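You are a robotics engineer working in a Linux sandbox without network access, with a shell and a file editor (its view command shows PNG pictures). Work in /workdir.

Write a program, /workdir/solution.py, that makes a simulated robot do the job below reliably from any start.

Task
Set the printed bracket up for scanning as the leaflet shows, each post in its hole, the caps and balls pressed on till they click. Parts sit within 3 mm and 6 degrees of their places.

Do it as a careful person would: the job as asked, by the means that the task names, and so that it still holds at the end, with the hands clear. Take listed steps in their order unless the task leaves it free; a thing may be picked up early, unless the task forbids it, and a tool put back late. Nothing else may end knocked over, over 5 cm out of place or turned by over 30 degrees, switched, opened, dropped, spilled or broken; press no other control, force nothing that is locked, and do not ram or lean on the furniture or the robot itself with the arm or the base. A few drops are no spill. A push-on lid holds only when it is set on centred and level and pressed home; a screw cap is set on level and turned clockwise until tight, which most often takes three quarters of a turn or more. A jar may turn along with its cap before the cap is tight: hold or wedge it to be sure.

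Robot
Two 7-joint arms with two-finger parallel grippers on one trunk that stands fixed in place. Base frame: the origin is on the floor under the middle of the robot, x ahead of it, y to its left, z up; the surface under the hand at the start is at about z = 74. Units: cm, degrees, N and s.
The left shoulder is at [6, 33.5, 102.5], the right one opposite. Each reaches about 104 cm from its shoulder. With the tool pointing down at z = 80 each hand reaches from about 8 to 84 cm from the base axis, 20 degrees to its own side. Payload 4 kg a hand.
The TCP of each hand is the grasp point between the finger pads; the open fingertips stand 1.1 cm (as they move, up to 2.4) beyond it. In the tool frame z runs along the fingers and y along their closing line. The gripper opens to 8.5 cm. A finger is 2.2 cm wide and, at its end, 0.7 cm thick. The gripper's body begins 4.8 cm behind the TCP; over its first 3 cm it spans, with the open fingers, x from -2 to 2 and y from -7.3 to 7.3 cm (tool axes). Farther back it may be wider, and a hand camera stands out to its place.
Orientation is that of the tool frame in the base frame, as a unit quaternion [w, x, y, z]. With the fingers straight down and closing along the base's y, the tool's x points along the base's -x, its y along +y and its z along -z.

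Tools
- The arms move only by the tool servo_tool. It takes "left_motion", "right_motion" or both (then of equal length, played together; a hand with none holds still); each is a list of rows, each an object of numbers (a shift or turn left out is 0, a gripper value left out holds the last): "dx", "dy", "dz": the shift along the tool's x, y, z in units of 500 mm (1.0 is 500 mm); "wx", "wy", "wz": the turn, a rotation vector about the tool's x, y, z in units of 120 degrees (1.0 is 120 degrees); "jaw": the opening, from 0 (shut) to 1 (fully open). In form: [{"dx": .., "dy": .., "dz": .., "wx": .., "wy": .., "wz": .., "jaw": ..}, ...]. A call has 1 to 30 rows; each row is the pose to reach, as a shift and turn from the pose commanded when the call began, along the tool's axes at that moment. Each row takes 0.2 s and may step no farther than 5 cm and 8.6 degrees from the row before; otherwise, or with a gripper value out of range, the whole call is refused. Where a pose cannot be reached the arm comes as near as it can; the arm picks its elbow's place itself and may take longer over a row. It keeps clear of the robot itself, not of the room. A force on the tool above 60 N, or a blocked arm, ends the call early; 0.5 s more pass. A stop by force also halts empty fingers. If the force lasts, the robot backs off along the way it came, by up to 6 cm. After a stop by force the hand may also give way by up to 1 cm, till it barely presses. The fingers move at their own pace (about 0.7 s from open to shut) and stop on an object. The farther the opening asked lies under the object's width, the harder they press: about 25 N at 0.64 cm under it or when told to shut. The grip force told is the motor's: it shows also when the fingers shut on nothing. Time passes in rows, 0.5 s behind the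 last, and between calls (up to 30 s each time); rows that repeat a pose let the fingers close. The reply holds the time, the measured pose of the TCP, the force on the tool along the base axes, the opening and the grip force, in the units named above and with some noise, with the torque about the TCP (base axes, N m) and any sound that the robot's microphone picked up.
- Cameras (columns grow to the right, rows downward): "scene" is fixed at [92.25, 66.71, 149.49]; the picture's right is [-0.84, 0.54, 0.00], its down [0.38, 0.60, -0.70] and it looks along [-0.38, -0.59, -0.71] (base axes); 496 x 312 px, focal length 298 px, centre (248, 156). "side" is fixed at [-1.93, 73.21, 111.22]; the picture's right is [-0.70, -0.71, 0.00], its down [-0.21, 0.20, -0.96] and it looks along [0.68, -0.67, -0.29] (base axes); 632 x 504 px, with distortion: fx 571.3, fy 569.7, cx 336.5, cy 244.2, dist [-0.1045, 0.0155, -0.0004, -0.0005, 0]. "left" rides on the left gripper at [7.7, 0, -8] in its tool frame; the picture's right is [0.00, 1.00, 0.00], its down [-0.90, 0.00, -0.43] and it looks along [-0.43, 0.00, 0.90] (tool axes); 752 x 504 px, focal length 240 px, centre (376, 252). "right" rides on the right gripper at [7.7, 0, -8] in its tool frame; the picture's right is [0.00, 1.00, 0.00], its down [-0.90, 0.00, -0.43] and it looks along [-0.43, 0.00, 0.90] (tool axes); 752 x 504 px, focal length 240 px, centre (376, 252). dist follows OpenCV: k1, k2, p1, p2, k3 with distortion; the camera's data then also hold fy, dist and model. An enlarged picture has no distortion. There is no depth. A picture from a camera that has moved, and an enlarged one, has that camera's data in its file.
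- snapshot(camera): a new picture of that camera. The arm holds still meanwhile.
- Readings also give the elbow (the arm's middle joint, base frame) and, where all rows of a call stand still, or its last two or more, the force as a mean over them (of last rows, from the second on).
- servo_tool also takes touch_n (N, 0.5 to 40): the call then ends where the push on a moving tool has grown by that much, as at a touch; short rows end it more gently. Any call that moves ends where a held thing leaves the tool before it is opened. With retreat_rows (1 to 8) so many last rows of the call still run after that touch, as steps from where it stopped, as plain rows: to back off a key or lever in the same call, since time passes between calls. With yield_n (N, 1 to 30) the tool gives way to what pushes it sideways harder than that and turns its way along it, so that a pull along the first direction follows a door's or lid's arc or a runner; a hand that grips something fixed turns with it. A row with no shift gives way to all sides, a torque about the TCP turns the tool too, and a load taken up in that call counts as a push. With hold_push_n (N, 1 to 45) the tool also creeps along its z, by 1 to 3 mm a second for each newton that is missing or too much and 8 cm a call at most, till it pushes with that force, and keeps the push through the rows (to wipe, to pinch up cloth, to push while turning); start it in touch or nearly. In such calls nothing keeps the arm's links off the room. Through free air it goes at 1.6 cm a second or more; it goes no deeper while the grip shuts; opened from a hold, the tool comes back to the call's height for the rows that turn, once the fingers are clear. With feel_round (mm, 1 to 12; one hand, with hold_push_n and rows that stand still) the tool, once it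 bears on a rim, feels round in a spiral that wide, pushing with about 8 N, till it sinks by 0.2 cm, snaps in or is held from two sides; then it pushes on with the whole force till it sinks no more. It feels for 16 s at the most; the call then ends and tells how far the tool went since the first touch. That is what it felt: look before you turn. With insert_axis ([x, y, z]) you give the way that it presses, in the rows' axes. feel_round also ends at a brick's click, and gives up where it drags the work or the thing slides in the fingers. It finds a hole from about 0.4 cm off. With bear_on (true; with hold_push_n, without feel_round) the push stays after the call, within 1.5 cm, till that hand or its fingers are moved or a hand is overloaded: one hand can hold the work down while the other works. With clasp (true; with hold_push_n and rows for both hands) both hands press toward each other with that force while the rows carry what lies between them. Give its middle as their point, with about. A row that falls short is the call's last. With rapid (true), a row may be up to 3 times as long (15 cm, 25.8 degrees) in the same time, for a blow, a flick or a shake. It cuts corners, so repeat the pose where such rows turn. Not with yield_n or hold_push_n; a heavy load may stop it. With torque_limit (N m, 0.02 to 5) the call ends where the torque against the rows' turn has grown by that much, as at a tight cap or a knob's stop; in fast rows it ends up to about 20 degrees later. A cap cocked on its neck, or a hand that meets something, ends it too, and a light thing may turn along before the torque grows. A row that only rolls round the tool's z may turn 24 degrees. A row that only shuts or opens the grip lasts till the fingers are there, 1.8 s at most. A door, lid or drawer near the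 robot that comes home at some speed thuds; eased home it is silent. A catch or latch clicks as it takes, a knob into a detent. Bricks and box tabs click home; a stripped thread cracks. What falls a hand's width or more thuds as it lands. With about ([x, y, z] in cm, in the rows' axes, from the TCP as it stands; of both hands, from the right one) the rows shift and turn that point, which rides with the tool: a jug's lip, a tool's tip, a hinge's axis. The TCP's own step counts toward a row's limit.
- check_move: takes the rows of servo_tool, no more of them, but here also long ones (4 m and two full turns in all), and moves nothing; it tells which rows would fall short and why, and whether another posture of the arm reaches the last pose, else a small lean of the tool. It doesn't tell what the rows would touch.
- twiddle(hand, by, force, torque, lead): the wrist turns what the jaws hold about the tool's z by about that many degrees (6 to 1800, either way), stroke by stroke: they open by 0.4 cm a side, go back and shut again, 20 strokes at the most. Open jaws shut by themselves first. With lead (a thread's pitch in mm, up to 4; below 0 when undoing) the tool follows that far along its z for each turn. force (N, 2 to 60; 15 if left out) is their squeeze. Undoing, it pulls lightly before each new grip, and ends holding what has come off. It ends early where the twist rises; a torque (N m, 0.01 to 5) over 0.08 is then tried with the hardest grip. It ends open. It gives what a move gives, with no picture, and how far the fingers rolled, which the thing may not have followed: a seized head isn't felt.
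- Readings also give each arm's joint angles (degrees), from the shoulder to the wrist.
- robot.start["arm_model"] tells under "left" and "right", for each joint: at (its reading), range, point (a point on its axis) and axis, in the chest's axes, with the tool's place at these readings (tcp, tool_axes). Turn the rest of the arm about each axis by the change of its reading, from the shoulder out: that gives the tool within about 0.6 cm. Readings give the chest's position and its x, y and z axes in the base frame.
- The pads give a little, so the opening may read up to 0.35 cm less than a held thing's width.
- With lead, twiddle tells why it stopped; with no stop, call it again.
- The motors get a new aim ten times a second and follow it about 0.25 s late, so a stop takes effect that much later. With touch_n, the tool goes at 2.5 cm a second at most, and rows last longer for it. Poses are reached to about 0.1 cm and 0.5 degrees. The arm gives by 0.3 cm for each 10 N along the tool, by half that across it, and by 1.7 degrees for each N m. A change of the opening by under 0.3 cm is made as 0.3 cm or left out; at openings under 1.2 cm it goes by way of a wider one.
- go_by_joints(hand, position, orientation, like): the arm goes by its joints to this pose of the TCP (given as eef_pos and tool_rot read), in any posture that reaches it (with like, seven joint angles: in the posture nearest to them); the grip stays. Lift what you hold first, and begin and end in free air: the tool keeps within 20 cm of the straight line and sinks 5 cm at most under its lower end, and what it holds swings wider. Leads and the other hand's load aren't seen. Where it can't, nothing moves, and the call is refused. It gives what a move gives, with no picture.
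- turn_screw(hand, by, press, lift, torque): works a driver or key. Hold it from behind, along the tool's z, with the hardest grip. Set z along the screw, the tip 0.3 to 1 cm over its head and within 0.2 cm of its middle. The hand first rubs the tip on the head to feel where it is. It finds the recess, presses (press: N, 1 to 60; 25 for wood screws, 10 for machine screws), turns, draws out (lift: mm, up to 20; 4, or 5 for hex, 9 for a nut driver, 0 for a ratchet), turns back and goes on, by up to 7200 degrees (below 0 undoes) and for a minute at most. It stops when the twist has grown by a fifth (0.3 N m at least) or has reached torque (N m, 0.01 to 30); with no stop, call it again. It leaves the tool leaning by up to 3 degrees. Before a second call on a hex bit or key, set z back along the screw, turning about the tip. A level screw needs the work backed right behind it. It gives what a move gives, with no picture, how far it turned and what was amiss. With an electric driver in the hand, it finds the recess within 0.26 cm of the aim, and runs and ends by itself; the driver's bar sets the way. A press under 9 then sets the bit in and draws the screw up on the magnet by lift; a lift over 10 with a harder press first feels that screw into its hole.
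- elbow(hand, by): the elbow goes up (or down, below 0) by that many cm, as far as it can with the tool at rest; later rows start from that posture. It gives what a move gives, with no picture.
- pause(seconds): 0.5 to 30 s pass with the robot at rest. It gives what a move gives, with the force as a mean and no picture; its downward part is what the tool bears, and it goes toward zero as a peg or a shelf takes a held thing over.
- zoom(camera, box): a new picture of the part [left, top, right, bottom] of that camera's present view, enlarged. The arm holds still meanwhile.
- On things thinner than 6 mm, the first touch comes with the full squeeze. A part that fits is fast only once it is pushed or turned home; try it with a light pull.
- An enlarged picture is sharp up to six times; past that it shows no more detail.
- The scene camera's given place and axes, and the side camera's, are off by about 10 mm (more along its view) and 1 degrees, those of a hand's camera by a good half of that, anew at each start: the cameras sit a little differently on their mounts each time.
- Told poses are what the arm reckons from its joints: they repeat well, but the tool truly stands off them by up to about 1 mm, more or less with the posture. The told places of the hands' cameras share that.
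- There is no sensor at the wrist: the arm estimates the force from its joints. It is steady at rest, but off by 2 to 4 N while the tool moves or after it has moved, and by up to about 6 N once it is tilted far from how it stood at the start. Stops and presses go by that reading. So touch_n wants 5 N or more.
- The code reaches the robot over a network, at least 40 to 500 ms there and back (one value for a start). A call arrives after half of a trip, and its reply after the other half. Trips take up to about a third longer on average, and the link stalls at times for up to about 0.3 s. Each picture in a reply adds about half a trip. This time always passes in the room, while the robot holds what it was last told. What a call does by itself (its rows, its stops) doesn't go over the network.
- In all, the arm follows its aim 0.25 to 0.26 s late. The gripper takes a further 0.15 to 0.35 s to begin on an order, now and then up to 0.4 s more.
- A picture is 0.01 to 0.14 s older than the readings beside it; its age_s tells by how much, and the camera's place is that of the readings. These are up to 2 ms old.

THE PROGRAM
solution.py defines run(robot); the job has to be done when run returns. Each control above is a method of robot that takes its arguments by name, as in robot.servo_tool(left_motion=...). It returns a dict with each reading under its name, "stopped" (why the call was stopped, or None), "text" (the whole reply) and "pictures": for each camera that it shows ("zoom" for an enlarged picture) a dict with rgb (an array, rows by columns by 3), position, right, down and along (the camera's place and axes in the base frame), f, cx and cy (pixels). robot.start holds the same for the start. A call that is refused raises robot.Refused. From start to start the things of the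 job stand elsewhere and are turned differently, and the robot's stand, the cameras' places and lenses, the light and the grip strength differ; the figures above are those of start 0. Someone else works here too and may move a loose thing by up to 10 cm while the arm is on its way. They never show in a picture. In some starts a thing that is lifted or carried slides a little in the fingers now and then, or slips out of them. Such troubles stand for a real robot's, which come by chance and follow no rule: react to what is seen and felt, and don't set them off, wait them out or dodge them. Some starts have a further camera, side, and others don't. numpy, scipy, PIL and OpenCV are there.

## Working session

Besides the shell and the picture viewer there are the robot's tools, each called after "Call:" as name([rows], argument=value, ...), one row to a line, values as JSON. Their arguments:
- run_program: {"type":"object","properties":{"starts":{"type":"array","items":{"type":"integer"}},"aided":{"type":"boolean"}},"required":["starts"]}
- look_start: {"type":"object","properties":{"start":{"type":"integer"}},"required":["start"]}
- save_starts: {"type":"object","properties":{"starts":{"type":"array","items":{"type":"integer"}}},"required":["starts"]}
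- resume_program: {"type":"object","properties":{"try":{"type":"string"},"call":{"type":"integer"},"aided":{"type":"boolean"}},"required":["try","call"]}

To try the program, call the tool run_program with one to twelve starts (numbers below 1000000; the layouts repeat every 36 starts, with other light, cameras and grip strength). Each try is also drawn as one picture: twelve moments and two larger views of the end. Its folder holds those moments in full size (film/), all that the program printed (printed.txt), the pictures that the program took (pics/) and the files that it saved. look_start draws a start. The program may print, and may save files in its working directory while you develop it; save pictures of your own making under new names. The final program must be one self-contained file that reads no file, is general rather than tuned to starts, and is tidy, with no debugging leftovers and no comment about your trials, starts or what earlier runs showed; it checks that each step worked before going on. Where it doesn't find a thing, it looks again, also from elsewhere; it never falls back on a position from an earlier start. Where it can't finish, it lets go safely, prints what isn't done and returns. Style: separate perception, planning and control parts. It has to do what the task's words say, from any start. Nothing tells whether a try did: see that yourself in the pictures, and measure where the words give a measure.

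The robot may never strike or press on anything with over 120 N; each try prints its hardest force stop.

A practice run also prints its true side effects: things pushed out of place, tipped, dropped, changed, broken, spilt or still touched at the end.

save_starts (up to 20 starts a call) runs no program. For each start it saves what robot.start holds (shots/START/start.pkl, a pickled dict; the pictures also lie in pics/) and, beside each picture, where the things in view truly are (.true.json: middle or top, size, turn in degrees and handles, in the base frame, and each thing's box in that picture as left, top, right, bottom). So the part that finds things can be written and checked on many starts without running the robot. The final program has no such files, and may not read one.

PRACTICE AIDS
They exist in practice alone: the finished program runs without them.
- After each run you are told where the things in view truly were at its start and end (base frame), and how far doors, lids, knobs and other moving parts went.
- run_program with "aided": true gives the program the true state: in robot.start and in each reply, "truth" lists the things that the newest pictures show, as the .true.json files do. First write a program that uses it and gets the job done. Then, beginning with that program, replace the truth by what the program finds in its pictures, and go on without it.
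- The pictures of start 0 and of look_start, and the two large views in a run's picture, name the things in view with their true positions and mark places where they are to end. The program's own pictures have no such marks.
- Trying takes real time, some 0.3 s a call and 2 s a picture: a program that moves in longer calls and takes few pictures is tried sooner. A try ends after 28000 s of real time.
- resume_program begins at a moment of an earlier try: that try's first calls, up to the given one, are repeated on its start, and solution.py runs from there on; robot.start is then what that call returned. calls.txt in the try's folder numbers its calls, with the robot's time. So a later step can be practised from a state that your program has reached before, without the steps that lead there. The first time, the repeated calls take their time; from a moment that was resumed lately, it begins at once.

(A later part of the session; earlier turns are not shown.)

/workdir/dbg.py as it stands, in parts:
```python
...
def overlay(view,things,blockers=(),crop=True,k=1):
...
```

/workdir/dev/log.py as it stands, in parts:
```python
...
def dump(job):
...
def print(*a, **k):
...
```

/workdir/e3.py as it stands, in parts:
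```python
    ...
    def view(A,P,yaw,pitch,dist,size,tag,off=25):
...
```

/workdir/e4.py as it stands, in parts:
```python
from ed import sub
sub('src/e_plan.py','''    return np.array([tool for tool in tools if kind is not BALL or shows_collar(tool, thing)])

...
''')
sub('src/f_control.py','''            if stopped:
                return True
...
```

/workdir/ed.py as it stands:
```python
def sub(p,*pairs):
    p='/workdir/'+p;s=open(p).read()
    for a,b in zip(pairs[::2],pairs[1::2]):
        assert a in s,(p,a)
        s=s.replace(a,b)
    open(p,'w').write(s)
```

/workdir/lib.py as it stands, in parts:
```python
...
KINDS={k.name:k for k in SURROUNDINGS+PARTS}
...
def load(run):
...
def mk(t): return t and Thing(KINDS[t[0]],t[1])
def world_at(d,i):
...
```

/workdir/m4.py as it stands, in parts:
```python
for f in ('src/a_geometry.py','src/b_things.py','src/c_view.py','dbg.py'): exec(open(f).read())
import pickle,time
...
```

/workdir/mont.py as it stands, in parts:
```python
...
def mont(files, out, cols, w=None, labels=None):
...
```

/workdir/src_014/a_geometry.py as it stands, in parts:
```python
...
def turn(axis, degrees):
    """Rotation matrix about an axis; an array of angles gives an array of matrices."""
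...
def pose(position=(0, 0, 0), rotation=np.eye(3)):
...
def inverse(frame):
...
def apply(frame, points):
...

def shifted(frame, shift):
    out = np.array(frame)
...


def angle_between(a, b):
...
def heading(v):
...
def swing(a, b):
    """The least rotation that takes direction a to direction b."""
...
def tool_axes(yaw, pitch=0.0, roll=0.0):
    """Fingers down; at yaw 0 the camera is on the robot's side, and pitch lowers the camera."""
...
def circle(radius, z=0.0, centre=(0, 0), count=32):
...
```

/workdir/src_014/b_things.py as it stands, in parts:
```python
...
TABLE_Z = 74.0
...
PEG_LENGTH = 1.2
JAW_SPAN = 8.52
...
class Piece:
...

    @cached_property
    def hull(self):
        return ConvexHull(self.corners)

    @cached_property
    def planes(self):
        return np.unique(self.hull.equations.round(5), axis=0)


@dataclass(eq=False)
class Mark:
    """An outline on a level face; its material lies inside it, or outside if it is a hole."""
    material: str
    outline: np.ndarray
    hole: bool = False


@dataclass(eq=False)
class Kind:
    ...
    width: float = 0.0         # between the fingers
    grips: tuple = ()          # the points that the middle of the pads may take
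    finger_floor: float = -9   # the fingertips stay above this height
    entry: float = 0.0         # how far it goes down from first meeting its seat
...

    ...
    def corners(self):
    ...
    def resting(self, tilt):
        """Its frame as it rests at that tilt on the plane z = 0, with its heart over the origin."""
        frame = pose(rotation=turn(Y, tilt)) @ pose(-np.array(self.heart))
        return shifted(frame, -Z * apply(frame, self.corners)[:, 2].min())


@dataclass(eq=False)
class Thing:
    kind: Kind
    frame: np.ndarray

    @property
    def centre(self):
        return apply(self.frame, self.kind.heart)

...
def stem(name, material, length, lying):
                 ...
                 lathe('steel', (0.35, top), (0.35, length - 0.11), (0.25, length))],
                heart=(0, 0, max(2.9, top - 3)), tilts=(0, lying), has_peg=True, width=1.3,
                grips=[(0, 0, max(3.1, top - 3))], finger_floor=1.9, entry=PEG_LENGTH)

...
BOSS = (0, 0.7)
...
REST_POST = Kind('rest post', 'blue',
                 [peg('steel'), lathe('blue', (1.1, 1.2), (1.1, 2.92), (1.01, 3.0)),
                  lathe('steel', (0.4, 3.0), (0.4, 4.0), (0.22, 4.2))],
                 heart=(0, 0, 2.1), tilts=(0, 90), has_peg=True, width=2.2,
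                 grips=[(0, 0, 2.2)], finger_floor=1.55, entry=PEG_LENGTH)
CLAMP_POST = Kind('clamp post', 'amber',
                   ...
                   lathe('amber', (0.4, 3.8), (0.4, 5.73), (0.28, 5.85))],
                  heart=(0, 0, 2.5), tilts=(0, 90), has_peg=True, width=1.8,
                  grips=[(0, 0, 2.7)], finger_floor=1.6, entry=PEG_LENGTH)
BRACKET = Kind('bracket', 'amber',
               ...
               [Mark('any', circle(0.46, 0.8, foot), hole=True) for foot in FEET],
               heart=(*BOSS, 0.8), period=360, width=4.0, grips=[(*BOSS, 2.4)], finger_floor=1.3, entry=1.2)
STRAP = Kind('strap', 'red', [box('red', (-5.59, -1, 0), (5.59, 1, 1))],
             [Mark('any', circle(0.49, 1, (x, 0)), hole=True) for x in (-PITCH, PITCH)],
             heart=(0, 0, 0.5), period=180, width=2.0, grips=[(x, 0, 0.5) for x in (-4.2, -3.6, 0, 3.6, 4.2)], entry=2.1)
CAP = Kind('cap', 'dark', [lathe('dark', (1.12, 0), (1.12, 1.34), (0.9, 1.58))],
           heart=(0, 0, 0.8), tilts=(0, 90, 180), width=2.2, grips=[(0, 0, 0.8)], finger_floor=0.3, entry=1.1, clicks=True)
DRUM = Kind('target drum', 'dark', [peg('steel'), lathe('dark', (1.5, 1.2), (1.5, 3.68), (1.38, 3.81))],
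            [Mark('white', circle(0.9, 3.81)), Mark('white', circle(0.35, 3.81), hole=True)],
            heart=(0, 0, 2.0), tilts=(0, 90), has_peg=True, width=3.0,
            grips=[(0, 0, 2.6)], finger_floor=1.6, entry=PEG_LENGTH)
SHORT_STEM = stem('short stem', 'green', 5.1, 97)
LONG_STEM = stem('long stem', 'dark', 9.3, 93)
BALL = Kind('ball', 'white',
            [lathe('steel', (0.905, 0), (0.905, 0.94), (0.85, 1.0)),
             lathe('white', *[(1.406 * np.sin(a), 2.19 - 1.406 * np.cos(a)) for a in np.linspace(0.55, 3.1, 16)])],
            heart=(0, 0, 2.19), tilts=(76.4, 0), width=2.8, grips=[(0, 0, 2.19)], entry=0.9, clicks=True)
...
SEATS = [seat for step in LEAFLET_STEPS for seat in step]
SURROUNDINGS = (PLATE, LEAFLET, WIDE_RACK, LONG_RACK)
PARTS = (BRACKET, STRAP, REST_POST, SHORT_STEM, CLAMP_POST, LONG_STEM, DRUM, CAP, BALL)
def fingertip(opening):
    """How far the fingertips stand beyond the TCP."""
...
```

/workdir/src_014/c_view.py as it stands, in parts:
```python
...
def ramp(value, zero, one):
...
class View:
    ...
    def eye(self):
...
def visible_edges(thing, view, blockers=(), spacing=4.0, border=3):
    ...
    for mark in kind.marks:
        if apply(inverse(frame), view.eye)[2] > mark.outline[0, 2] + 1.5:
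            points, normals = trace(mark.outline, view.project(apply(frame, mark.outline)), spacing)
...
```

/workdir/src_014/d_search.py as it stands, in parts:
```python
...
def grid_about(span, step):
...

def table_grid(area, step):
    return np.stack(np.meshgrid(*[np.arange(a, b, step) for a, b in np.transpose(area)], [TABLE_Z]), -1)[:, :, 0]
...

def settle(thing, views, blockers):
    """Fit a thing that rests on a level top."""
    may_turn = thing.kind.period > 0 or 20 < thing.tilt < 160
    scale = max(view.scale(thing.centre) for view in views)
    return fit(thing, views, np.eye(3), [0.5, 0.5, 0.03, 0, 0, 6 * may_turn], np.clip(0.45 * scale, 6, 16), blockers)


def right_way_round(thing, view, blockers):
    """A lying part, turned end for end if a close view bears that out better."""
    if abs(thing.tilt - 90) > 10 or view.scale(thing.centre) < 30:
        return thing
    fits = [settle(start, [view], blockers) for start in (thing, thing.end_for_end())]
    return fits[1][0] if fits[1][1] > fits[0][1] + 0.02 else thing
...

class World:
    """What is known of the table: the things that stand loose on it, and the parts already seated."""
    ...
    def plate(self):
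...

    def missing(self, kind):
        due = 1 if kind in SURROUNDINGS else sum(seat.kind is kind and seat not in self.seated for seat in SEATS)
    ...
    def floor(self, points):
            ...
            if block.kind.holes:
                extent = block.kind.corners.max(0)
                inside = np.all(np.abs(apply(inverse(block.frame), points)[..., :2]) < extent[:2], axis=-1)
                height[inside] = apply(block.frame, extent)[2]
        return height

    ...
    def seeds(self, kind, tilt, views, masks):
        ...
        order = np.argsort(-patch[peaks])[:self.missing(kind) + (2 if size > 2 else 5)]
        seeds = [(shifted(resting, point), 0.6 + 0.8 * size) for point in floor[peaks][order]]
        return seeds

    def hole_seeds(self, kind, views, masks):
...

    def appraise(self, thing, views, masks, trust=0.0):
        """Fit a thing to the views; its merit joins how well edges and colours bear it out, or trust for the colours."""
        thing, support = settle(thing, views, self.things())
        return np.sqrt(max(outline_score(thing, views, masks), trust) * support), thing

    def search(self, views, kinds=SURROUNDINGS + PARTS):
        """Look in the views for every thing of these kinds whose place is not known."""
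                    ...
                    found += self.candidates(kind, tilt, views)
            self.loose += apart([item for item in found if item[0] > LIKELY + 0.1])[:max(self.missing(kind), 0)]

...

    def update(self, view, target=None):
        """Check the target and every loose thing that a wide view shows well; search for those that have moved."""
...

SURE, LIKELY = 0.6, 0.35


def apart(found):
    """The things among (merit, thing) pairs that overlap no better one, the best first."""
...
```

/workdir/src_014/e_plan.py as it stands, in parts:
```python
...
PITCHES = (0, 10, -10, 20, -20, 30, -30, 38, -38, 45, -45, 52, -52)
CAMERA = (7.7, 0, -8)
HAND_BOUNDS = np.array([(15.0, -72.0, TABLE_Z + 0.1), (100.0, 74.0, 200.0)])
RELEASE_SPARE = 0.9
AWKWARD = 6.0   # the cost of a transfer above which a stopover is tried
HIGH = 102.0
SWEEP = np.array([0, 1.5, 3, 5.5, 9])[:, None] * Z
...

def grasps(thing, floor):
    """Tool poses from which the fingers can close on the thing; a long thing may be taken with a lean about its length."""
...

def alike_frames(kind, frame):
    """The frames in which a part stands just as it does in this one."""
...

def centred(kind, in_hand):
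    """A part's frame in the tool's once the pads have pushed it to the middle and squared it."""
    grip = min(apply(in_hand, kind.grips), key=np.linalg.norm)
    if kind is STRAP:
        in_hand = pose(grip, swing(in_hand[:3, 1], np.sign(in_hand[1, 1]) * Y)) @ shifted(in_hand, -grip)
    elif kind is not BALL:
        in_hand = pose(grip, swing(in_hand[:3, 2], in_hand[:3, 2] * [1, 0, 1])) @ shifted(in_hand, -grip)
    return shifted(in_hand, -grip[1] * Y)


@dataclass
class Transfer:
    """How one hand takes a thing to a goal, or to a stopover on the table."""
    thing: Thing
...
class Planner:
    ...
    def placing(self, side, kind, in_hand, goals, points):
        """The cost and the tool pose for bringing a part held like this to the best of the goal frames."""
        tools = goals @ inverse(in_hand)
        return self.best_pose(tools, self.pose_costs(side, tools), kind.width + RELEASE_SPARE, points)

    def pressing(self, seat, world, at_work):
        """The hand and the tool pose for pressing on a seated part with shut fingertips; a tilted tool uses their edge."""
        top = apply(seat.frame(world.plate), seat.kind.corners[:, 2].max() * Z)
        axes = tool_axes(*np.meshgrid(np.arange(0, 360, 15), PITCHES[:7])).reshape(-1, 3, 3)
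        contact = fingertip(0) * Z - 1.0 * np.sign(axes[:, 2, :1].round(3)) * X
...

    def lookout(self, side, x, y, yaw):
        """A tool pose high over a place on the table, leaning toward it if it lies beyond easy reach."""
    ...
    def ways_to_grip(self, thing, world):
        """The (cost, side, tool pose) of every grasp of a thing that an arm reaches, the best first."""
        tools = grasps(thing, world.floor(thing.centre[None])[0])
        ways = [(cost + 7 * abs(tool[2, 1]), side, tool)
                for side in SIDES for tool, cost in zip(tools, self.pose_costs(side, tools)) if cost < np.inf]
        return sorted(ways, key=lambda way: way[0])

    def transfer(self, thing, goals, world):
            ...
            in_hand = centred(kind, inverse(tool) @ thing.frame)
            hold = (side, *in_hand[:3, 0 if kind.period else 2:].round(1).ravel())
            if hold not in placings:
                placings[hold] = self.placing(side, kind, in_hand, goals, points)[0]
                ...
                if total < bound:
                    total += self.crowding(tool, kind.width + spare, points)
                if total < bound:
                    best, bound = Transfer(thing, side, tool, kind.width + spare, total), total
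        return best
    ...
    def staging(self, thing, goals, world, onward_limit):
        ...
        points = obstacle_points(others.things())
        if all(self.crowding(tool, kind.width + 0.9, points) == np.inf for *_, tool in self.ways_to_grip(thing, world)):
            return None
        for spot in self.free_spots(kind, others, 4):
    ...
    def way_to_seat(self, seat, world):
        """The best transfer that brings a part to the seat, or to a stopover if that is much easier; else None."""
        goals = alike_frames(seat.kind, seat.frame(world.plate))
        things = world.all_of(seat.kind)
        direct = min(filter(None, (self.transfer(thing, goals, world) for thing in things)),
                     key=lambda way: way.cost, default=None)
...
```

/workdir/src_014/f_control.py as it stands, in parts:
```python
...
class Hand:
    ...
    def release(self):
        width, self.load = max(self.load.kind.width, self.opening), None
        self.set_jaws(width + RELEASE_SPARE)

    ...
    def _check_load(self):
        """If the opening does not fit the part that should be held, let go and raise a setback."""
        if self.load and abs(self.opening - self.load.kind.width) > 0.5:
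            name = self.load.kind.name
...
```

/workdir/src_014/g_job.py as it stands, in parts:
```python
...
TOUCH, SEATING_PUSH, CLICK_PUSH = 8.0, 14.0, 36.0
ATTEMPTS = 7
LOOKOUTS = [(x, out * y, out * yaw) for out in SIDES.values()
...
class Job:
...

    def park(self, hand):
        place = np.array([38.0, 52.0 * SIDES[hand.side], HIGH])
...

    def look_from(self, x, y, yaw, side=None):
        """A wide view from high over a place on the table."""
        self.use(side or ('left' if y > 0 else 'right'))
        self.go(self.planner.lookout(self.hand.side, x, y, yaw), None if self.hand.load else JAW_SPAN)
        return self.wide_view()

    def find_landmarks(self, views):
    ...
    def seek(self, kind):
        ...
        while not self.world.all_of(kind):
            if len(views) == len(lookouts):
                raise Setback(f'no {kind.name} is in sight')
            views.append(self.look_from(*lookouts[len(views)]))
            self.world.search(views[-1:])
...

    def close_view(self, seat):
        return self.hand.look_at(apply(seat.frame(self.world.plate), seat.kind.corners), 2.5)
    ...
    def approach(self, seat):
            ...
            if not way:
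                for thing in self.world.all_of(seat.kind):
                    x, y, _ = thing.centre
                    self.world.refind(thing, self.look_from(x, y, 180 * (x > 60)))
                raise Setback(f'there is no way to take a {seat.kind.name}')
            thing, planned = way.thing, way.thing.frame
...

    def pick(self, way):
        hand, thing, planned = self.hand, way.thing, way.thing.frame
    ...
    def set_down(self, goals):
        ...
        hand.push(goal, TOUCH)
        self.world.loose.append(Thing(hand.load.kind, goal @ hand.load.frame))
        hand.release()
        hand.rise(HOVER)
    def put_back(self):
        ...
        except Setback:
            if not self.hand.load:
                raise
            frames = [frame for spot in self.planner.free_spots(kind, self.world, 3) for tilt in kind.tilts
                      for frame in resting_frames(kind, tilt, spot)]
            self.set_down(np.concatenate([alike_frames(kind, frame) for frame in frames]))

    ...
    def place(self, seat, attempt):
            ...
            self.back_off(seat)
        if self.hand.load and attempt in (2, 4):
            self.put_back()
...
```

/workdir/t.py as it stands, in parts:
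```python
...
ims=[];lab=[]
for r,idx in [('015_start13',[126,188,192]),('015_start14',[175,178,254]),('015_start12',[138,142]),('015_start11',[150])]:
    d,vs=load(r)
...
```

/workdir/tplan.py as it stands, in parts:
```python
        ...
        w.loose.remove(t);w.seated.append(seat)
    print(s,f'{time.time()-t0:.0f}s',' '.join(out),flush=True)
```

```bash
cd /workdir && cat > p1.py <<'E'
from ed import sub
sub('src/b_things.py',
'''    """An outline on a level face; its material lies inside it, or outside if it is a hole."""
    material: str
    outline: np.ndarray
    hole: bool = False
''','''    """An outline on a level face; its material lies inside it, or outside if it is a hole."""
    material: str
    outline: np.ndarray
    hole: bool = False
    facing: int = 1   # -1 on the underside
''',
'''    grips: tuple = ()          # the points that the middle of the pads may take
''','''    waist: tuple = (0, 0)      # the heights between which it is a cylinder of that width
    grips: tuple = ()          # the points that the middle of the pads should take
''',
'''    @cached_property
    def skin(self):
        """Points spread''','''    @cached_property
    def length(self):
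        return self.corners[:, 2].max()

    @cached_property
    def core(self):
        """Points a millimetre apart on the axis of its waist."""
        return np.reshape([(*self.heart[:2], z) for z in np.arange(*self.waist, 0.1)], (-1, 3))

    @cached_property
    def skin(self):
        """Points spread''',
'''        frame = pose(rotation=turn(Y, tilt)) @ pose(-np.array(self.heart))
        return shifted(frame, -Z * apply(frame, self.corners)[:, 2].min())
''','''        frame = pose(rotation=turn(Y, tilt)) @ pose(-np.array(self.heart))
        return shifted(frame, -Z * lowest(frame, self.corners))

    def width_as_held(self, in_hand):
        """Its width between the fingers when it has this frame in the tool's."""
        return self.length if abs(in_hand[1, 2]) > 0.7 else self.width
''',
'''    kind: Kind
    frame: np.ndarray

    @property
    def centre''','''    kind: Kind
    frame: np.ndarray
    astray: bool = False   # whether it has fallen somewhere and may be hard to get at

    @property
    def centre''',
"tilts=(0, lying), has_peg=True, width=1.3,\n","tilts=(0, lying), has_peg=True, width=1.3, waist=(2, top),\n",
"has_peg=True, width=2.2,\n","has_peg=True, width=2.2, waist=(1.2, 2.9),\n",
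"has_peg=True, width=1.8,\n","has_peg=True, width=1.8, waist=(1.2, 3.8),\n",
"period=360, width=4.0, grips=[(*BOSS, 2.4)], finger_floor=1.3, entry=1.2)","period=360, width=4.0, waist=(1.0, 3.3),\n               grips=[(*BOSS, 2.4)], finger_floor=1.3, entry=1.2)",
'''(0.9, 1.58))],
           heart=(0, 0, 0.8), tilts=(0, 90, 180), width=2.2, grips=[(0, 0, 0.8)], finger_floor=0.3, entry=1.1, clicks=True)''',
'''(0.9, 1.58))],
           [Mark('ring', circle(0.47), hole=True, facing=-1)],
           heart=(0, 0, 0.8), tilts=(0, 90, 180), width=2.2, waist=(0, 1.35),
           grips=[(0, 0, 0.8)], finger_floor=0.3, entry=1.1, clicks=True)''',
"heart=(0, 0, 2.0), tilts=(0, 90), has_peg=True, width=3.0,\n","heart=(0, 0, 2.0), tilts=(0, 90, 180), has_peg=True, width=3.0, waist=(1.2, 3.7),\n",
)
sub('src/a_geometry.py',
'''def shifted(frame, shift):''','''def lowest(frames, points):
    """The height of the lowest of the points, in one frame or in each of many."""
    return (frames[..., 2, :3] @ np.transpose(points)).min(-1) + frames[..., 2, 3]


def shifted(frame, shift):''')
sub('src/c_view.py',
"if apply(inverse(frame), view.eye)[2] > mark.outline[0, 2] + 1.5:","if mark.facing * (apply(inverse(frame), view.eye)[2] - mark.outline[0, 2]) > 1.5:")
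sub('src/d_search.py',
'''def settle(thing, views, blockers):
    """Fit a thing that rests on a level top."""
    may_turn = thing.kind.period > 0 or 20 < thing.tilt < 160
    scale = max(view.scale(thing.centre) for view in views)
    return fit(thing, views, np.eye(3), [0.5, 0.5, 0.03, 0, 0, 6 * may_turn], np.clip(0.45 * scale, 6, 16), blockers)


def right_way_round(thing, view, blockers):
    """A lying part, turned end for end if a close view bears that out better."""
    if abs(thing.tilt - 90) > 10 or view.scale(thing.centre) < 30:
        return thing
''','''def settle(thing, views, blockers, askew=False):
    """Fit a thing that rests on a level top, or one that may lie askew at any height."""
    may_turn = thing.kind.period > 0 or 20 < thing.tilt < 160
    spread = [0.4, 0.4, 0.4, 10, 10, 10] if askew else [0.5, 0.5, 0.03, 0, 0, 6 * may_turn]
    scale = max(view.scale(thing.centre) for view in views)
    return fit(thing, views, np.eye(3), spread, np.clip(0.45 * scale, 6, 16), blockers)


def askew_guesses(thing, views, masks, floor):
    """The thing at the few places nearby and the turns of any sort that the views bear out best."""
    kind = thing.kind
    if kind.period:
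        turns = product(range(-90, 90, 15), range(-36, 37, 12), (-8, 0, 8))
    else:
        step = 15 if kind.radius > 4 else 30
        turns = product(range(0, 360, step), range(-90, 91, step), [0])
    level = grid_about(2.8, 0.4)
    shifts = np.concatenate([level + height * Z for height in np.arange(0, 4.5, 0.4)])
    options = []
    for angles in turns:
        axes = thing.frame[:3, :3] @ Rotation.from_euler('XYZ', angles, degrees=True).as_matrix()
        frame = pose(thing.centre, axes) @ pose(-np.array(kind.heart))
        frame = shifted(frame, (floor - lowest(frame, kind.corners)) * Z)
        total, count = outline_contrast(kind, frame, shifts, views, masks)
        evidence = total - 0.15 * count
        options.append((evidence.max(), shifted(frame, shifts[evidence.argmax()])))
    return [Thing(kind, frame) for _, frame in sorted(options, key=lambda option: -option[0])[:10]]


def right_way_round(thing, view, blockers):
    """A cap or a lying part, turned end for end if a close view bears that out better."""
    if (abs(thing.tilt - 90) > 10 and thing.kind is not CAP) or thing.kind.period or view.scale(thing.centre) < 30:
        return thing
''',
'''    def appraise(self, thing, views, masks, trust=0.0):''','''    def appraise(self, thing, views, masks, trust=0.0, askew=False):''',
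"thing, support = settle(thing, views, self.things())","thing, support = settle(thing, views, self.things(), askew)",
'''    def update(self, view, target=None):''','''    def study(self, thing, views):
        """From close views of several sides, find how a fallen part lies, on a level top or against other things."""
        self.loose.remove(thing)
        kind, masks = thing.kind, self.masks(thing.kind, views)
        floor = self.floor(thing.centre + grid_about(2, 1)).min()
        found = [self.appraise(guess, views, masks, askew=True) for guess in askew_guesses(thing, views, masks, floor)]
        found += [(merit + 0.08, seen) for tilt in kind.tilts for merit, seen in self.candidates(kind, tilt, views)]
        self.loose += [Thing(kind, seen.frame, astray=True)
                       for seen in apart([item for item in found if item[0] > LIKELY])[:1]]

    def update(self, view, target=None):''',
'''        seeds = [(shifted(resting, point), 0.6 + 0.8 * size) for point in floor[peaks][order]]
        return seeds
''','''        return [(shifted(resting, point), 0.6 + 0.8 * size) for point in floor[peaks][order]]
''')
E
python p1.py && cat > tstudy.py <<'E'
from lib import *
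cases=[('015_start11',[146,148,150],'strap'),('015_start12',[138,140,142],'cap'),('015_start12',[220,222,224],'long stem'),('015_start13',[188,190,192],'cap'),('015_start13',[188,190,192],'target drum'),('015_start13',[228,230,232],'long stem'),('015_start14',[161,163,165],'cap'),('015_start14',[252,254,256],'long stem')]
ims=[];out={}
_ap=World.appraise;L=[]
def ap(self,*a,**k):
    r=_ap(self,*a,**k);L.append((k.get('askew',False),r[0],r[1]));return r
World.appraise=ap
sel=list(map(int,sys.argv[1:])) or range(len(cases))
for n in sel:
    r,idx,name=cases[n]
    d,vs=load(r);W=world_at(d,idx[0]);views=[vs[i] for i in idx]
    for v in views: v.__dict__['rgb']=cv2.imdecode(v.jpg,1).astype('f4')
    ts=sorted(W.all_of(KINDS[name]),key=lambda t:np.linalg.norm(t.centre-W.plate.centre))
    if not ts: W.search(views,[KINDS[name]]);ts=W.all_of(KINDS[name])
    if not ts: print(r,name,'none');continue
    t=ts[0];L.clear();t0=time.time();W.study(t,views);s=W.loose[-1]
    print(n,r[-2:],name,t.centre,round(t.tilt),'->',s.kind.name,s.centre,round(s.tilt),f'{time.time()-t0:.0f}s','askew',sorted([(round(m,2),round(x.tilt)) for a,m,x in L if a])[::-1][:4],'rest',sorted([(round(m,2),round(x.tilt)) for a,m,x in L if not a])[::-1][:3],flush=True)
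    out[n]=([(x.kind.name,x.frame) for x in W.loose],[SEATS.index(q) for q in W.seated],r)
    for v in views:
        im=overlay(v,[s],W.things(),k=2);im.thumbnail((260,260));q=260/max(im.size);ims.append(im.resize((int(im.width*q),int(im.height*q))))
mont(ims,'v/a.png',6)
pickle.dump(out,open('study.pkl','wb'))
E
python tstudy.py 2>&1 | sed 's/np.float64//g'
```

```text
015_start11 strap none
1 12 cap [63.75 -6.6  76.88] 0 -> cap [63.75 -6.61 76.9 ] 0 5s askew [((0.64), 2), ((0.59), 24), ((0.58), 37), ((0.54), 178)] rest [((0.65), 0), ((0.51), 180), ((0.38), 90)]
015_start12 long stem none
3 13 cap [59.5  -9.61 76.82] 0 -> cap [59.68 -9.52 76.77] 180 6s askew [((0.54), 170), ((0.52), 64), ((0.49), 162), ((0.49), 41)] rest [((0.59), 180), ((0.5), 0), ((0.38), 90)]
4 13 target drum [ 55.11 -15.53  77.98] 0 -> target drum [ 55.15 -15.51  78.  ] 0 10s askew [((0.62), 4), ((0.61), 9), ((0.61), 7), ((0.61), 4)] rest [((0.61), 0), ((0.29), 180), ((0.27), 90)]
5 13 long stem [ 49.85 -15.28  76.81] 93 -> long stem [ 49.56 -15.23  78.6 ] 67 16s askew [((0.69), 67), ((0.69), 67), ((0.53), 62), ((0.52), 109)] rest [((0.41), 93), ((0.27), 93), ((0.26), 0)]
6 14 cap [71.41 -9.89 76.8 ] 0 -> cap [ 71.16 -10.16  79.46] 3 6s askew [((0.78), 3), ((0.66), 176), ((0.65), 172), ((0.6), 71)] rest [((0.2), 90), ((0.16), 180), ((0.16), 90)]
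7 14 long stem [59.79  7.31 74.81] 93 -> long stem [59.56  7.46 74.81] 93 17s askew [((0.54), 63), ((0.51), 89), ((0.5), 52), ((0.47), 79)] rest [((0.46), 93), ((0.35), 0), ((0.19), 0)]
```

View /workdir/v/a.png

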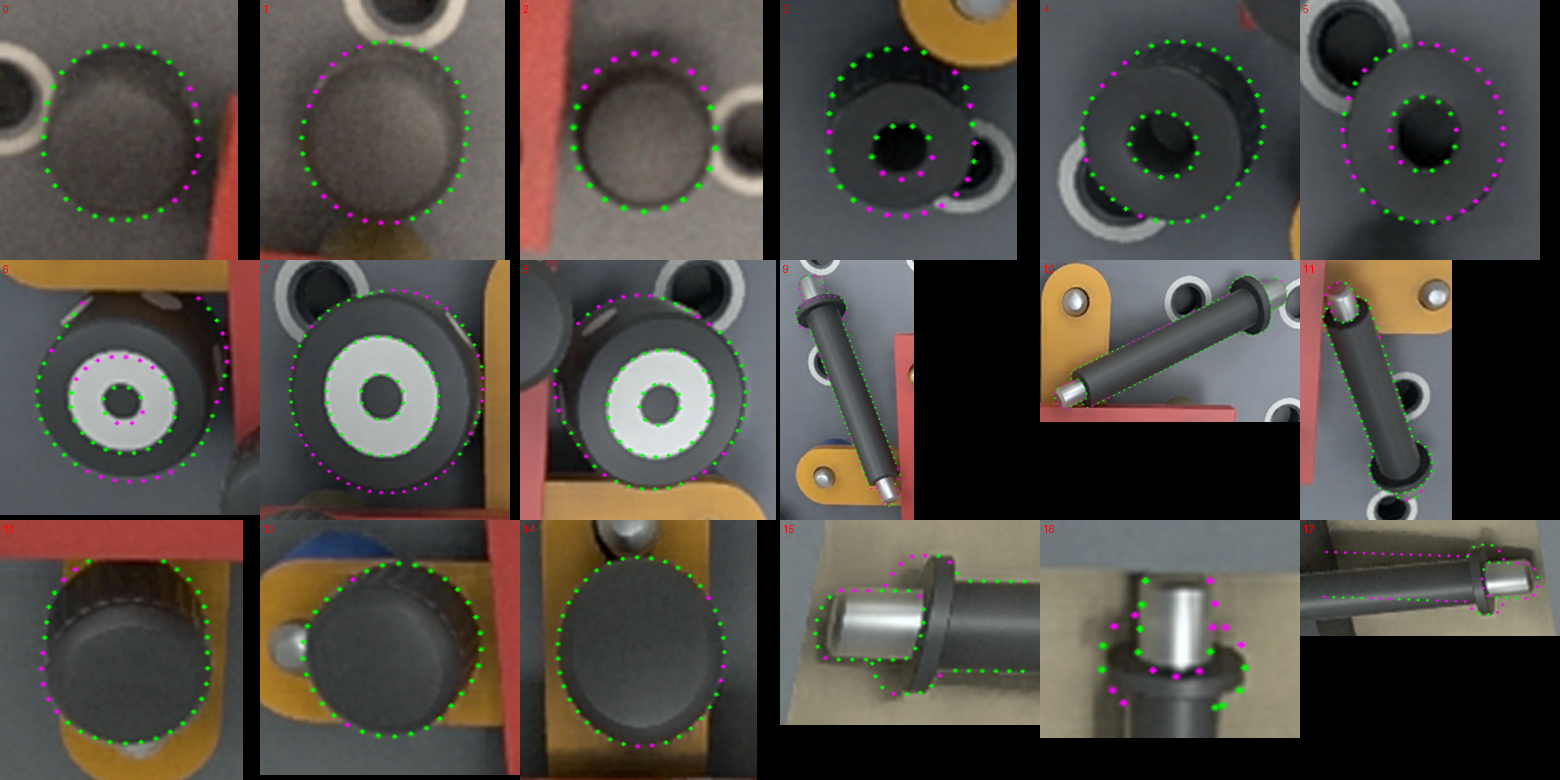

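```bash
cd /workdir && cat > p2.py <<'E'
from ed import sub
s=open('/workdir/src/e_plan.py').read()
a=s.index('def grasps(thing, floor):');b=s.index('def alike_frames')
s=s[:a]+'''def tip_corners(width):
    """The outer corners of the fingertips in the tool's frame."""
    return np.array([(x, side * (width / 2 + 0.7), fingertip(width)) for x in (-1.1, 1.1) for side in (-1, 1)])


def pads_round(point, width, yaws, easings):
    """Tool poses of every pitch that have the middle of the pads at the point, but for the easings."""
    axes = tool_axes(*np.meshgrid(yaws, PITCHES)).reshape(-1, 1, 3, 3)
    return (pose(point, axes) @ pose(easings - (fingertip(width) - 1.1) * Z)).reshape(-1, 4, 4)


def raised_off(floor, tools, width, away=Z):
    """The tool poses, moved away as far as it takes to keep the fingertips off the floor."""
    return shifted(tools, np.maximum(floor + 0.28 - lowest(tools, tip_corners(width)), 0)[:, None] * away / away[2])


def count_between_pads(tools, width, points):
    local = (points - tools[:, None, :3, 3]) @ tools[:, :3, :3]
    return np.sum((np.abs(local[..., 0]) < 0.95) & (local[..., 2] < fingertip(width) - 0.15), axis=1)


def side_grasps(thing, floor):
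    """Tool poses that close across a part, each with a cost; a long one may be taken with a lean about its length."""
    kind = thing.kind
    standing = abs(thing.frame[2, 2]) > 0.9
    length = thing.frame[:3, 0 if kind is STRAP else 2]
    if standing and kind is not STRAP:
        yaws, leans = np.arange(0, 360, 15), [0]
    else:
        yaws, leans = heading(length) + np.array([0, 180]), [0, 11, -11] + [22, -22] * (not standing)
    grips, easings = ([*kind.grips, *kind.core[-5::-12]], EASINGS) if thing.astray else (kind.grips, EASINGS[:1])
    tools = []
    for grip in apply(thing.frame, grips):
        level = pads_round(grip, kind.width, yaws, easings)
        too_low = kind.finger_floor - lowest(inverse(thing.frame) @ level, tip_corners(kind.width) * [1, 0, 1])
        level = shifted(level, np.maximum(too_low, 0)[:, None] * thing.frame[:3, 2])
        for lean in leans:
            leaning = pose(grip, turn(length, lean)) @ shifted(level, -grip)
            tools.append(raised_off(floor, leaning, kind.width, Z if standing else turn(length, lean) @ Z))
    tools = np.concatenate(tools)
    hold = firmness(tools, thing)
    return [(tool, 2 * thing.astray * (1 - share)) for tool, share in zip(tools, hold) if share > 0.2]


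def firmness(tools, thing):
    """How well the pads take a part from these poses, from 0 to 1."""
    kind = thing.kind
    local = inverse(tools) @ thing.frame
    if kind is STRAP:
        depth = fingertip(kind.width) - lowest(local, np.array(kind.grips))
        return (np.abs(local[:, 1, 1]) > 0.9) * ramp(depth, -0.4, 0.2)
    if kind is BALL:
        centre = local[:, :3, :3] @ kind.heart + local[:, :3, 3]
        collar_shows = angle_between(CAMERA - centre, local[:, :3, 2]) > 40
        return collar_shows * (np.abs(centre[:, 0]) < 0.95) * ramp(fingertip(kind.width) - centre[:, 2], 0.25, 0.65)
    return ramp(count_between_pads(tools, kind.width, apply(thing.frame, kind.core)), 0, 15)


def end_grasps(thing, floor):
    """Tool poses that close on the two ends of a fallen part that is short enough, each with a cost."""
    kind = thing.kind
    if not thing.astray or kind.period or kind.length > JAW_SPAN - 2 or abs(thing.tilt - 90) > 15:
        return []
    middle = apply(thing.frame, kind.length / 2 * Z)
    tools = pads_round(middle, kind.length, heading(thing.frame[:3, 2]) + np.array([90, 270]), EASINGS)
    tools = raised_off(floor, tools, kind.length)
    ends = apply(thing.frame, [*circle(0.2), *circle(0.2, kind.length)])
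    return [(tool, 1.5) for tool in tools[count_between_pads(tools, kind.length, ends) == len(ends)]]


'''+s[b:]
a=s.index('def centred(kind, in_hand):');b=s.index('@dataclass\nclass Transfer')
s=s[:a]+'''def centred(kind, in_hand):
    """A part's frame in the tool's once the pads have pushed it to the middle and squared it."""
    by_ends = kind.width_as_held(in_hand) != kind.width
    grip = min(apply(in_hand, [kind.length / 2 * Z] if by_ends else [*kind.grips, *kind.core]), key=np.linalg.norm)
    if by_ends or kind is STRAP:
        across = in_hand[:3, 2 if by_ends else 1]
        in_hand = pose(grip, swing(across, np.sign(across[1]) * Y)) @ shifted(in_hand, -grip)
    elif kind is not BALL:
        in_hand = pose(grip, swing(in_hand[:3, 2], in_hand[:3, 2] * [1, 0, 1])) @ shifted(in_hand, -grip)
    return shifted(in_hand, -grip[1] * Y)


'''+s[b:]
open('/workdir/src/e_plan.py','w').write(s)
sub('src/e_plan.py',
"CAMERA = (7.7, 0, -8)\n","EASINGS = np.array([(x, 0, z) for x in (0, -0.5, 0.5) for z in (0, -0.4, -0.75)])   # for grasps in a tight place\nCAMERA = np.array([7.7, 0, -8])\n",
'''        """The cost and the tool pose for bringing a part held like this to the best of the goal frames."""
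        tools = goals @ inverse(in_hand)
        return self.best_pose(tools, self.pose_costs(side, tools), kind.width + RELEASE_SPARE, points)
''','''        """The cost and the tool pose for bringing a part held like this to the best of the goal frames.

        Where the fingers would reach the table first, the part is let go a little over it.
        """
        tools, opening = goals @ inverse(in_hand), kind.width_as_held(in_hand) + RELEASE_SPARE
        drop = np.clip(TABLE_Z + 0.15 - lowest(tools, tip_corners(opening)), 0, 0.7)
        return self.best_pose(shifted(tools, drop[:, None] * Z), self.pose_costs(side, tools) + 3 * drop, opening, points)
''',
'''    def lookout(self''','''    def shoving(self, thing, world):
        """The hand and the two tool poses between which its shut fingertips shove a part into the open, or None."""
        skin, points = thing.skin, obstacle_points(world.without(thing).things())
        height = skin[:, 2].max() - 0.3 * np.ptp(skin[:, 2])
        upper, walls = skin[skin[:, 2] > height], KDTree(points[points[:, 2] > skin[:, 2].min() + 0.4])
        best = (np.inf, None)
        for ahead in circle(1, count=24):
            room = np.mean([min(walls.query(skin + distance * ahead)[0].min(), 2) for distance in (0.5, 1.5, SHOVE)])
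            behind = (upper.mean(0) - upper) @ ahead
            touch = (upper.mean(0) - behind.max() * ahead) * [1, 1, 0] + height * Z
            axes = tool_axes(*np.meshgrid(heading(ahead) + np.arange(0, 360, 90), PITCHES[:7])).reshape(-1, 3, 3)
            tips = tip_corners(0) @ np.swapaxes(axes, 1, 2)
            tools = pose(touch - tips.mean(1) - (np.ptp(tips @ ahead, axis=1)[:, None] / 2 + 0.6) * ahead, axes)
            tools = shifted(tools, (height - lowest(tools, tip_corners(0)))[:, None] * Z)
            stroke = (SHOVE + 0.6) * ahead
            swept = np.concatenate([skin, *(points - share * stroke for share in (0, 0.33, 0.67, 1))])
            for side in SIDES:
                costs = self.pose_costs(side, tools) + 3 * (2 - room) + 0.5 * np.ptp(behind)
                cost, tool = self.best_pose(tools, np.where(costs < best[0], costs, np.inf), 0, swept)
                if cost < best[0]:
                    best = (cost, (side, tool, shifted(tool, stroke)))
        return best[1]

    def lookout(self''',
"RELEASE_SPARE = 0.9\n","RELEASE_SPARE = 0.9\nSHOVE = 2.5\n",
'''        tools = grasps(thing, world.floor(thing.centre[None])[0])
        ways = [(cost + 7 * abs(tool[2, 1]), side, tool)
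                for side in SIDES for tool, cost in zip(tools, self.pose_costs(side, tools)) if cost < np.inf]
        return sorted(ways, key=lambda way: way[0])
''','''        floor = min(world.floor(thing.centre[None])[0], lowest(thing.frame, thing.kind.corners) + 2 * PEG_LENGTH)
        grasps = side_grasps(thing, floor) + end_grasps(thing, floor)
        tools = np.array([tool for tool, _ in grasps])
        ways = [(cost + extra + 7 * abs(tool[2, 1]), side, tool) for side in SIDES if grasps
                for (tool, extra), cost in zip(grasps, self.pose_costs(side, tools)) if cost < np.inf]
        return sorted(ways, key=lambda way: way[0])
''',
'''            hold = (side, *in_hand[:3, 0 if kind.period else 2:].round(1).ravel())
''','''            width = kind.width_as_held(in_hand)
            hold = (side, *in_hand[:3, 0 if kind.period else 2:].round(1).ravel())
''',
"self.crowding(tool, kind.width + spare, points)","self.crowding(tool, width + spare, points)",
"Transfer(thing, side, tool, kind.width + spare, total)","Transfer(thing, side, tool, width + spare, total)",
'''        if all(self.crowding(tool, kind.width + 0.9, points) == np.inf for *_, tool in self.ways_to_grip(thing, world)):
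''','''        if all(self.crowding(tool, kind.width_as_held(inverse(tool) @ thing.frame) + 0.9, points) == np.inf
               for *_, tool in self.ways_to_grip(thing, world)):
''',
'''        """The best transfer that brings a part to the seat, or to a stopover if that is much easier; else None."""
        goals = alike_frames(seat.kind, seat.frame(world.plate))
        things = world.all_of(seat.kind)
''','''        """The best transfer that brings a part to the seat, or to a stopover if that is much easier; else None."""
        goals = alike_frames(seat.kind, seat.frame(world.plate))
        things = world.next_to_take(seat.kind)
''')
sub('src/e_plan.py',"floor = min(world.floor(thing.centre[None])[0], lowest(thing.frame, thing.kind.corners) + 2 * PEG_LENGTH)","floor = world.floor(thing.centre[None])[0]")
sub('src/d_search.py',
'''    def missing(self, kind):''','''    def next_to_take(self, kind):
        """The loose parts of a kind; if some lie on the plate, where they are in the way, only those."""
        things = self.all_of(kind)
        return [thing for thing in things if is_over(self.plate, thing.centre)] or things

    def missing(self, kind):''',
'''                extent = block.kind.corners.max(0)
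                inside = np.all(np.abs(apply(inverse(block.frame), points)[..., :2]) < extent[:2], axis=-1)
                height[inside] = apply(block.frame, extent)[2]
''','''                height[is_over(block, points)] = apply(block.frame, block.kind.holes[0])[2]
''',
'''class World:''','''def is_over(block, points):
    return np.all(np.abs(apply(inverse(block.frame), points)[..., :2]) < block.kind.corners.max(0)[:2], axis=-1)


class World:''',
'''    def search(self, views, kinds=SURROUNDINGS + PARTS):''','''    def search(self, views, kinds=SURROUNDINGS + PARTS, least=LIKELY + 0.1):''',
"if item[0] > LIKELY + 0.1])","if item[0] > least])",
'''SURE, LIKELY = 0.6, 0.35


''','',
'''def table_grid(area, step):''','''SURE, LIKELY, FAINT = 0.6, 0.35, 0.15   # merits of a sighting


def table_grid(area, step):''')
sub('src/f_control.py',
'''        width, self.load = max(self.load.kind.width, self.opening), None
''','''        width, self.load = max(self.load.kind.width_as_held(self.load.frame), self.opening), None
''',
"abs(self.opening - self.load.kind.width) > 0.5","abs(self.opening - self.load.kind.width_as_held(self.load.frame)) > 0.5")
sub('src/g_job.py',
'''            if len(views) == len(lookouts):
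''','''            if len(views) == len(lookouts):
                self.world.search(views, [kind], FAINT)
''',
'''    def close_view(self, seat):''','''    def study(self, thing):
        """Look closely from three sides at a part that may have fallen."""
        side = 'left' if thing.centre[1] > 0 else 'right'
        views = []
        for yaw in (0, 90 * SIDES[side], 180):
            self.go_over(*(thing.centre - 5 * turn(Z, yaw) @ X)[:2], yaw, side)
            views.append(self.hand.look_at(thing.skin, 3))
        self.world.study(thing, views)

    def close_view(self, seat):''',
'''    def look_from(self, x, y, yaw, side=None):
        """A wide view from high over a place on the table."""
        self.use(side or ('left' if y > 0 else 'right'))
        self.go(self.planner.lookout(self.hand.side, x, y, yaw), None if self.hand.load else JAW_SPAN)
        return self.wide_view()
''','''    def look_from(self, x, y, yaw, side=None):
        """A wide view from high over a place on the table."""
        self.go_over(x, y, yaw, side or ('left' if y > 0 else 'right'))
        return self.wide_view()
''',
'''    def park(self, hand):''','''    def go_over(self, x, y, yaw, side):
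        self.use(side)
        self.go(self.planner.lookout(self.hand.side, x, y, yaw), None if self.hand.load else JAW_SPAN)

    def park(self, hand):''',
'''                for thing in self.world.all_of(seat.kind):
                    x, y, _ = thing.centre
                    self.world.refind(thing, self.look_from(x, y, 180 * (x > 60)))
                raise''','''                self.shove(self.world.next_to_take(seat.kind)[0])
                raise''',
'''    def pick(self, way):''','''    def shove(self, thing):
        """If a part is known to lie where the fingers cannot get round it, shove it into the open."""
        way = thing.astray and self.planner.shoving(thing, self.world)
        if way:
            side, start, end = way
            self.use(side)
            self.go(shifted(start, 4 * Z), 0)
            if not self.hand.move(start, touch_n=TOUCH):
                self.world.loose.remove(thing)
                self.hand.move(end, step=0.5, touch_n=TOUCH)

    def pick(self, way):''',
'''        self.world.loose.append(Thing(hand.load.kind, goal @ hand.load.frame))
''','''        frame = min(goals, key=lambda frame: np.linalg.norm(frame - goal @ hand.load.frame))
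        self.world.loose.append(Thing(hand.load.kind, frame))
''',
'''            if not self.hand.load:
                self.fetch(seat)
''','''            if not self.hand.load:
                for thing in self.world.next_to_take(seat.kind) if attempt else ():
                    self.study(thing)
                self.fetch(seat)
''',
"ATTEMPTS = 7","ATTEMPTS = 10","attempt in (2, 4)","attempt % 3 == 2")
E
python p2.py && python tplan.py 0 1 2 3 4 5 2>&1 | cut -c1-250; mv src src_new; cp -r src_014 src; python tplan.py 0 1 2 3 4 5 | cut -c1-250; rm -r src; mv src_new src
```

```text
0 5s restp:l2.7/30 ball:r3.9/38 [STAGE ball [ 49. -26.] r1.8/0 3s] ball:l4.0/38 -
1 1s ball:r3.8/30 ball:l4.4/20 -
2 2s ball:r3.8/38 ball:l5.4/38 -
3 7s ball:r3.9/30 [STAGE ball [80. -5.] r1.1/20 6s] ball:r3.4/38 -
4 3s short:l3.0/20 ball:l5.5/38 ball:r5.5/39 -
5 1s ball:r3.5/38 ball:r4.2/30 -
0 5s restp:l2.7/30 ball:r3.9/38 [STAGE ball [ 49. -26.] r1.8/0 3s] ball:l4.0/38 -
1 2s ball:r3.8/30 ball:l4.4/20 -
2 2s ball:r3.8/38 ball:l5.4/38 -
3 8s ball:r3.9/30 [STAGE ball [80. -5.] r1.1/20 6s] ball:r3.4/38 -
4 3s short:l3.0/20 ball:l5.5/38 ball:r5.5/39 -
5 1s ball:r3.5/38 ball:r4.2/30 -
```

```bash
cd /workdir && python - <<'E'
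from ed import sub
sub('src/e_plan.py','''        depth = fingertip(kind.width) - lowest(local, np.array(kind.grips))
        return (np.abs(local[:, 1, 1]) > 0.9) * ramp(depth, -0.4, 0.2)
''','''        return 1.0 * (np.abs(local[:, 1, 1]) > 0.9)
''')
E
cat > tstray.py <<'E'
from lib import *
WW=pickle.load(open('worlds.pkl','rb'))
def plan(tag,W,t,s):
    P=Planner(WW[s][0]);t.astray=True
    W.loose=[x for x in W.loose if x.kind is not t.kind or x is t]
    seat=next(q for q in SEATS if q.kind is t.kind and q not in W.seated);out=[]
    t0=time.time();sh=P.shoving(t,W);out.append(f"shove {sh and (sh[2]-sh[1])[:2,3]} {time.time()-t0:.0f}s")
    for leg in range(3):
        t0=time.time();way=P.way_to_seat(seat,W)
        if not way: out.append(f'NONE {time.time()-t0:.0f}s');break
        ih=centred(t.kind,inverse(way.grasp)@t.frame)
        out.append(f"{way.side[0]} c{way.cost:.1f} tilt{angle_between(way.grasp[:3,2],-Z):.0f} open{way.opening:.1f} firm{firmness(way.grasp[None],t)[0]:.1f} {'STOP' if way.stopover is not None else ''} {time.time()-t0:.0f}s")
        if way.stopover is None: break
        c,tl=P.placing(way.side,t.kind,ih,way.stopover,obstacle_points(W.without(t).things()))
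        t.frame=min(way.stopover,key=lambda f:np.linalg.norm(f-tl@ih));t.astray=False;out.append(f'->{t.tilt:.0f} dz{(tl@ih-t.frame)[2,3]:.2f}')
    print(tag,t.kind.name,' | '.join(out),flush=True)
for n,(l,se,r) in pickle.load(open('study.pkl','rb')).items():
    W=World([mk(x) for x in l],[SEATS[k] for k in se]);plan(n,W,W.loose[-1],int(r.split('start')[1]))
for r,i,k in [('015_start9',43,REST_POST),('015_start10',44,REST_POST),('015_start13',-1,BALL),('015_start14',-1,BALL),('015_start14',179,DRUM),('015_start11',140,STRAP)]:
    d,vs=load(r);W=world_at(d,i);ts=sorted(W.all_of(k),key=lambda t:np.linalg.norm(t.centre-W.plate.centre))
    if k is STRAP: ts=[Thing(STRAP,pose((42,-5,75),turn(X,90))@pose((0,0,-.5)))];W.loose+=ts
    if not ts: print(r,'none');continue
    t=ts[0]
    if k is DRUM: t.frame=shifted(DRUM.resting(180),(67.4,-38.5,74))
    print(t.centre,t.tilt,end=' ');plan(r[-2:],W,t,int(r.split('start')[1]))
E
python tstray.py 2>&1 | cut -c1-250
```

```text
1 cap shove [3.1 0. ] 10s | r c4.4 tilt10 open4.0 firm0.4  23s
3 cap shove [ 0.  -3.1] 10s | r c13.1 tilt30 open3.1 firm0.3 STOP 28s | ->90 dz0.00 | r c9.0 tilt20 open4.0 firm0.6  20s
4 target drum shove [0.  3.1] 6s | r c3.5 tilt10 open4.8 firm0.5  33s
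5 long stem shove [2.68 1.55] 6s | l c5.7 tilt30 open2.2 firm1.0 STOP 87s | ->93 dz0.00 | r c5.7 tilt30 open3.1 firm0.5  0s
6 cap shove [0.  3.1] 1s | r c1.7 tilt10 open4.0 firm0.5  2s
7 long stem shove [-2.99 -0.8 ] 1s | l c6.5 tilt45 open3.1 firm0.5 STOP 23s | ->0 dz0.00 | r c0.5 tilt10 open3.1 firm1.0  0s
[66.11 15.95 75.1 ] 90.0 t9 rest post shove [ 0.8  -2.99] 3s | NONE 5s
[48.55  1.32 75.1 ] 90.00000000000001 10 rest post shove [2.19 2.19] 2s | l c2.3 tilt0 open6.0 firm1.0 STOP 11s | ->90 dz0.00 | r c5.4 tilt38 open4.0 firm0.3  0s
[45.55 -9.91 78.14] 0.0 13 ball shove None 11s | NONE 27s
[ 60.77 -10.69  77.4 ] 76.4 14 ball shove [-0.8   2.99] 11s | l c6.8 tilt30 open3.7 firm0.4 STOP 14s | ->76 dz0.00 | l c3.4 tilt38 open4.6 firm1.0  0s
[ 67.4  -38.5   75.81] 180.0 14 target drum shove [ 1.55 -2.68] 2s | r c4.7 tilt45 open4.8 firm1.0 STOP 19s | ->90 dz0.00 | r c4.7 tilt45 open4.8 firm1.0  1s
[42. -5. 75.] 90.0 11 strap shove [0.  3.1] 1s | NONE 0s
```

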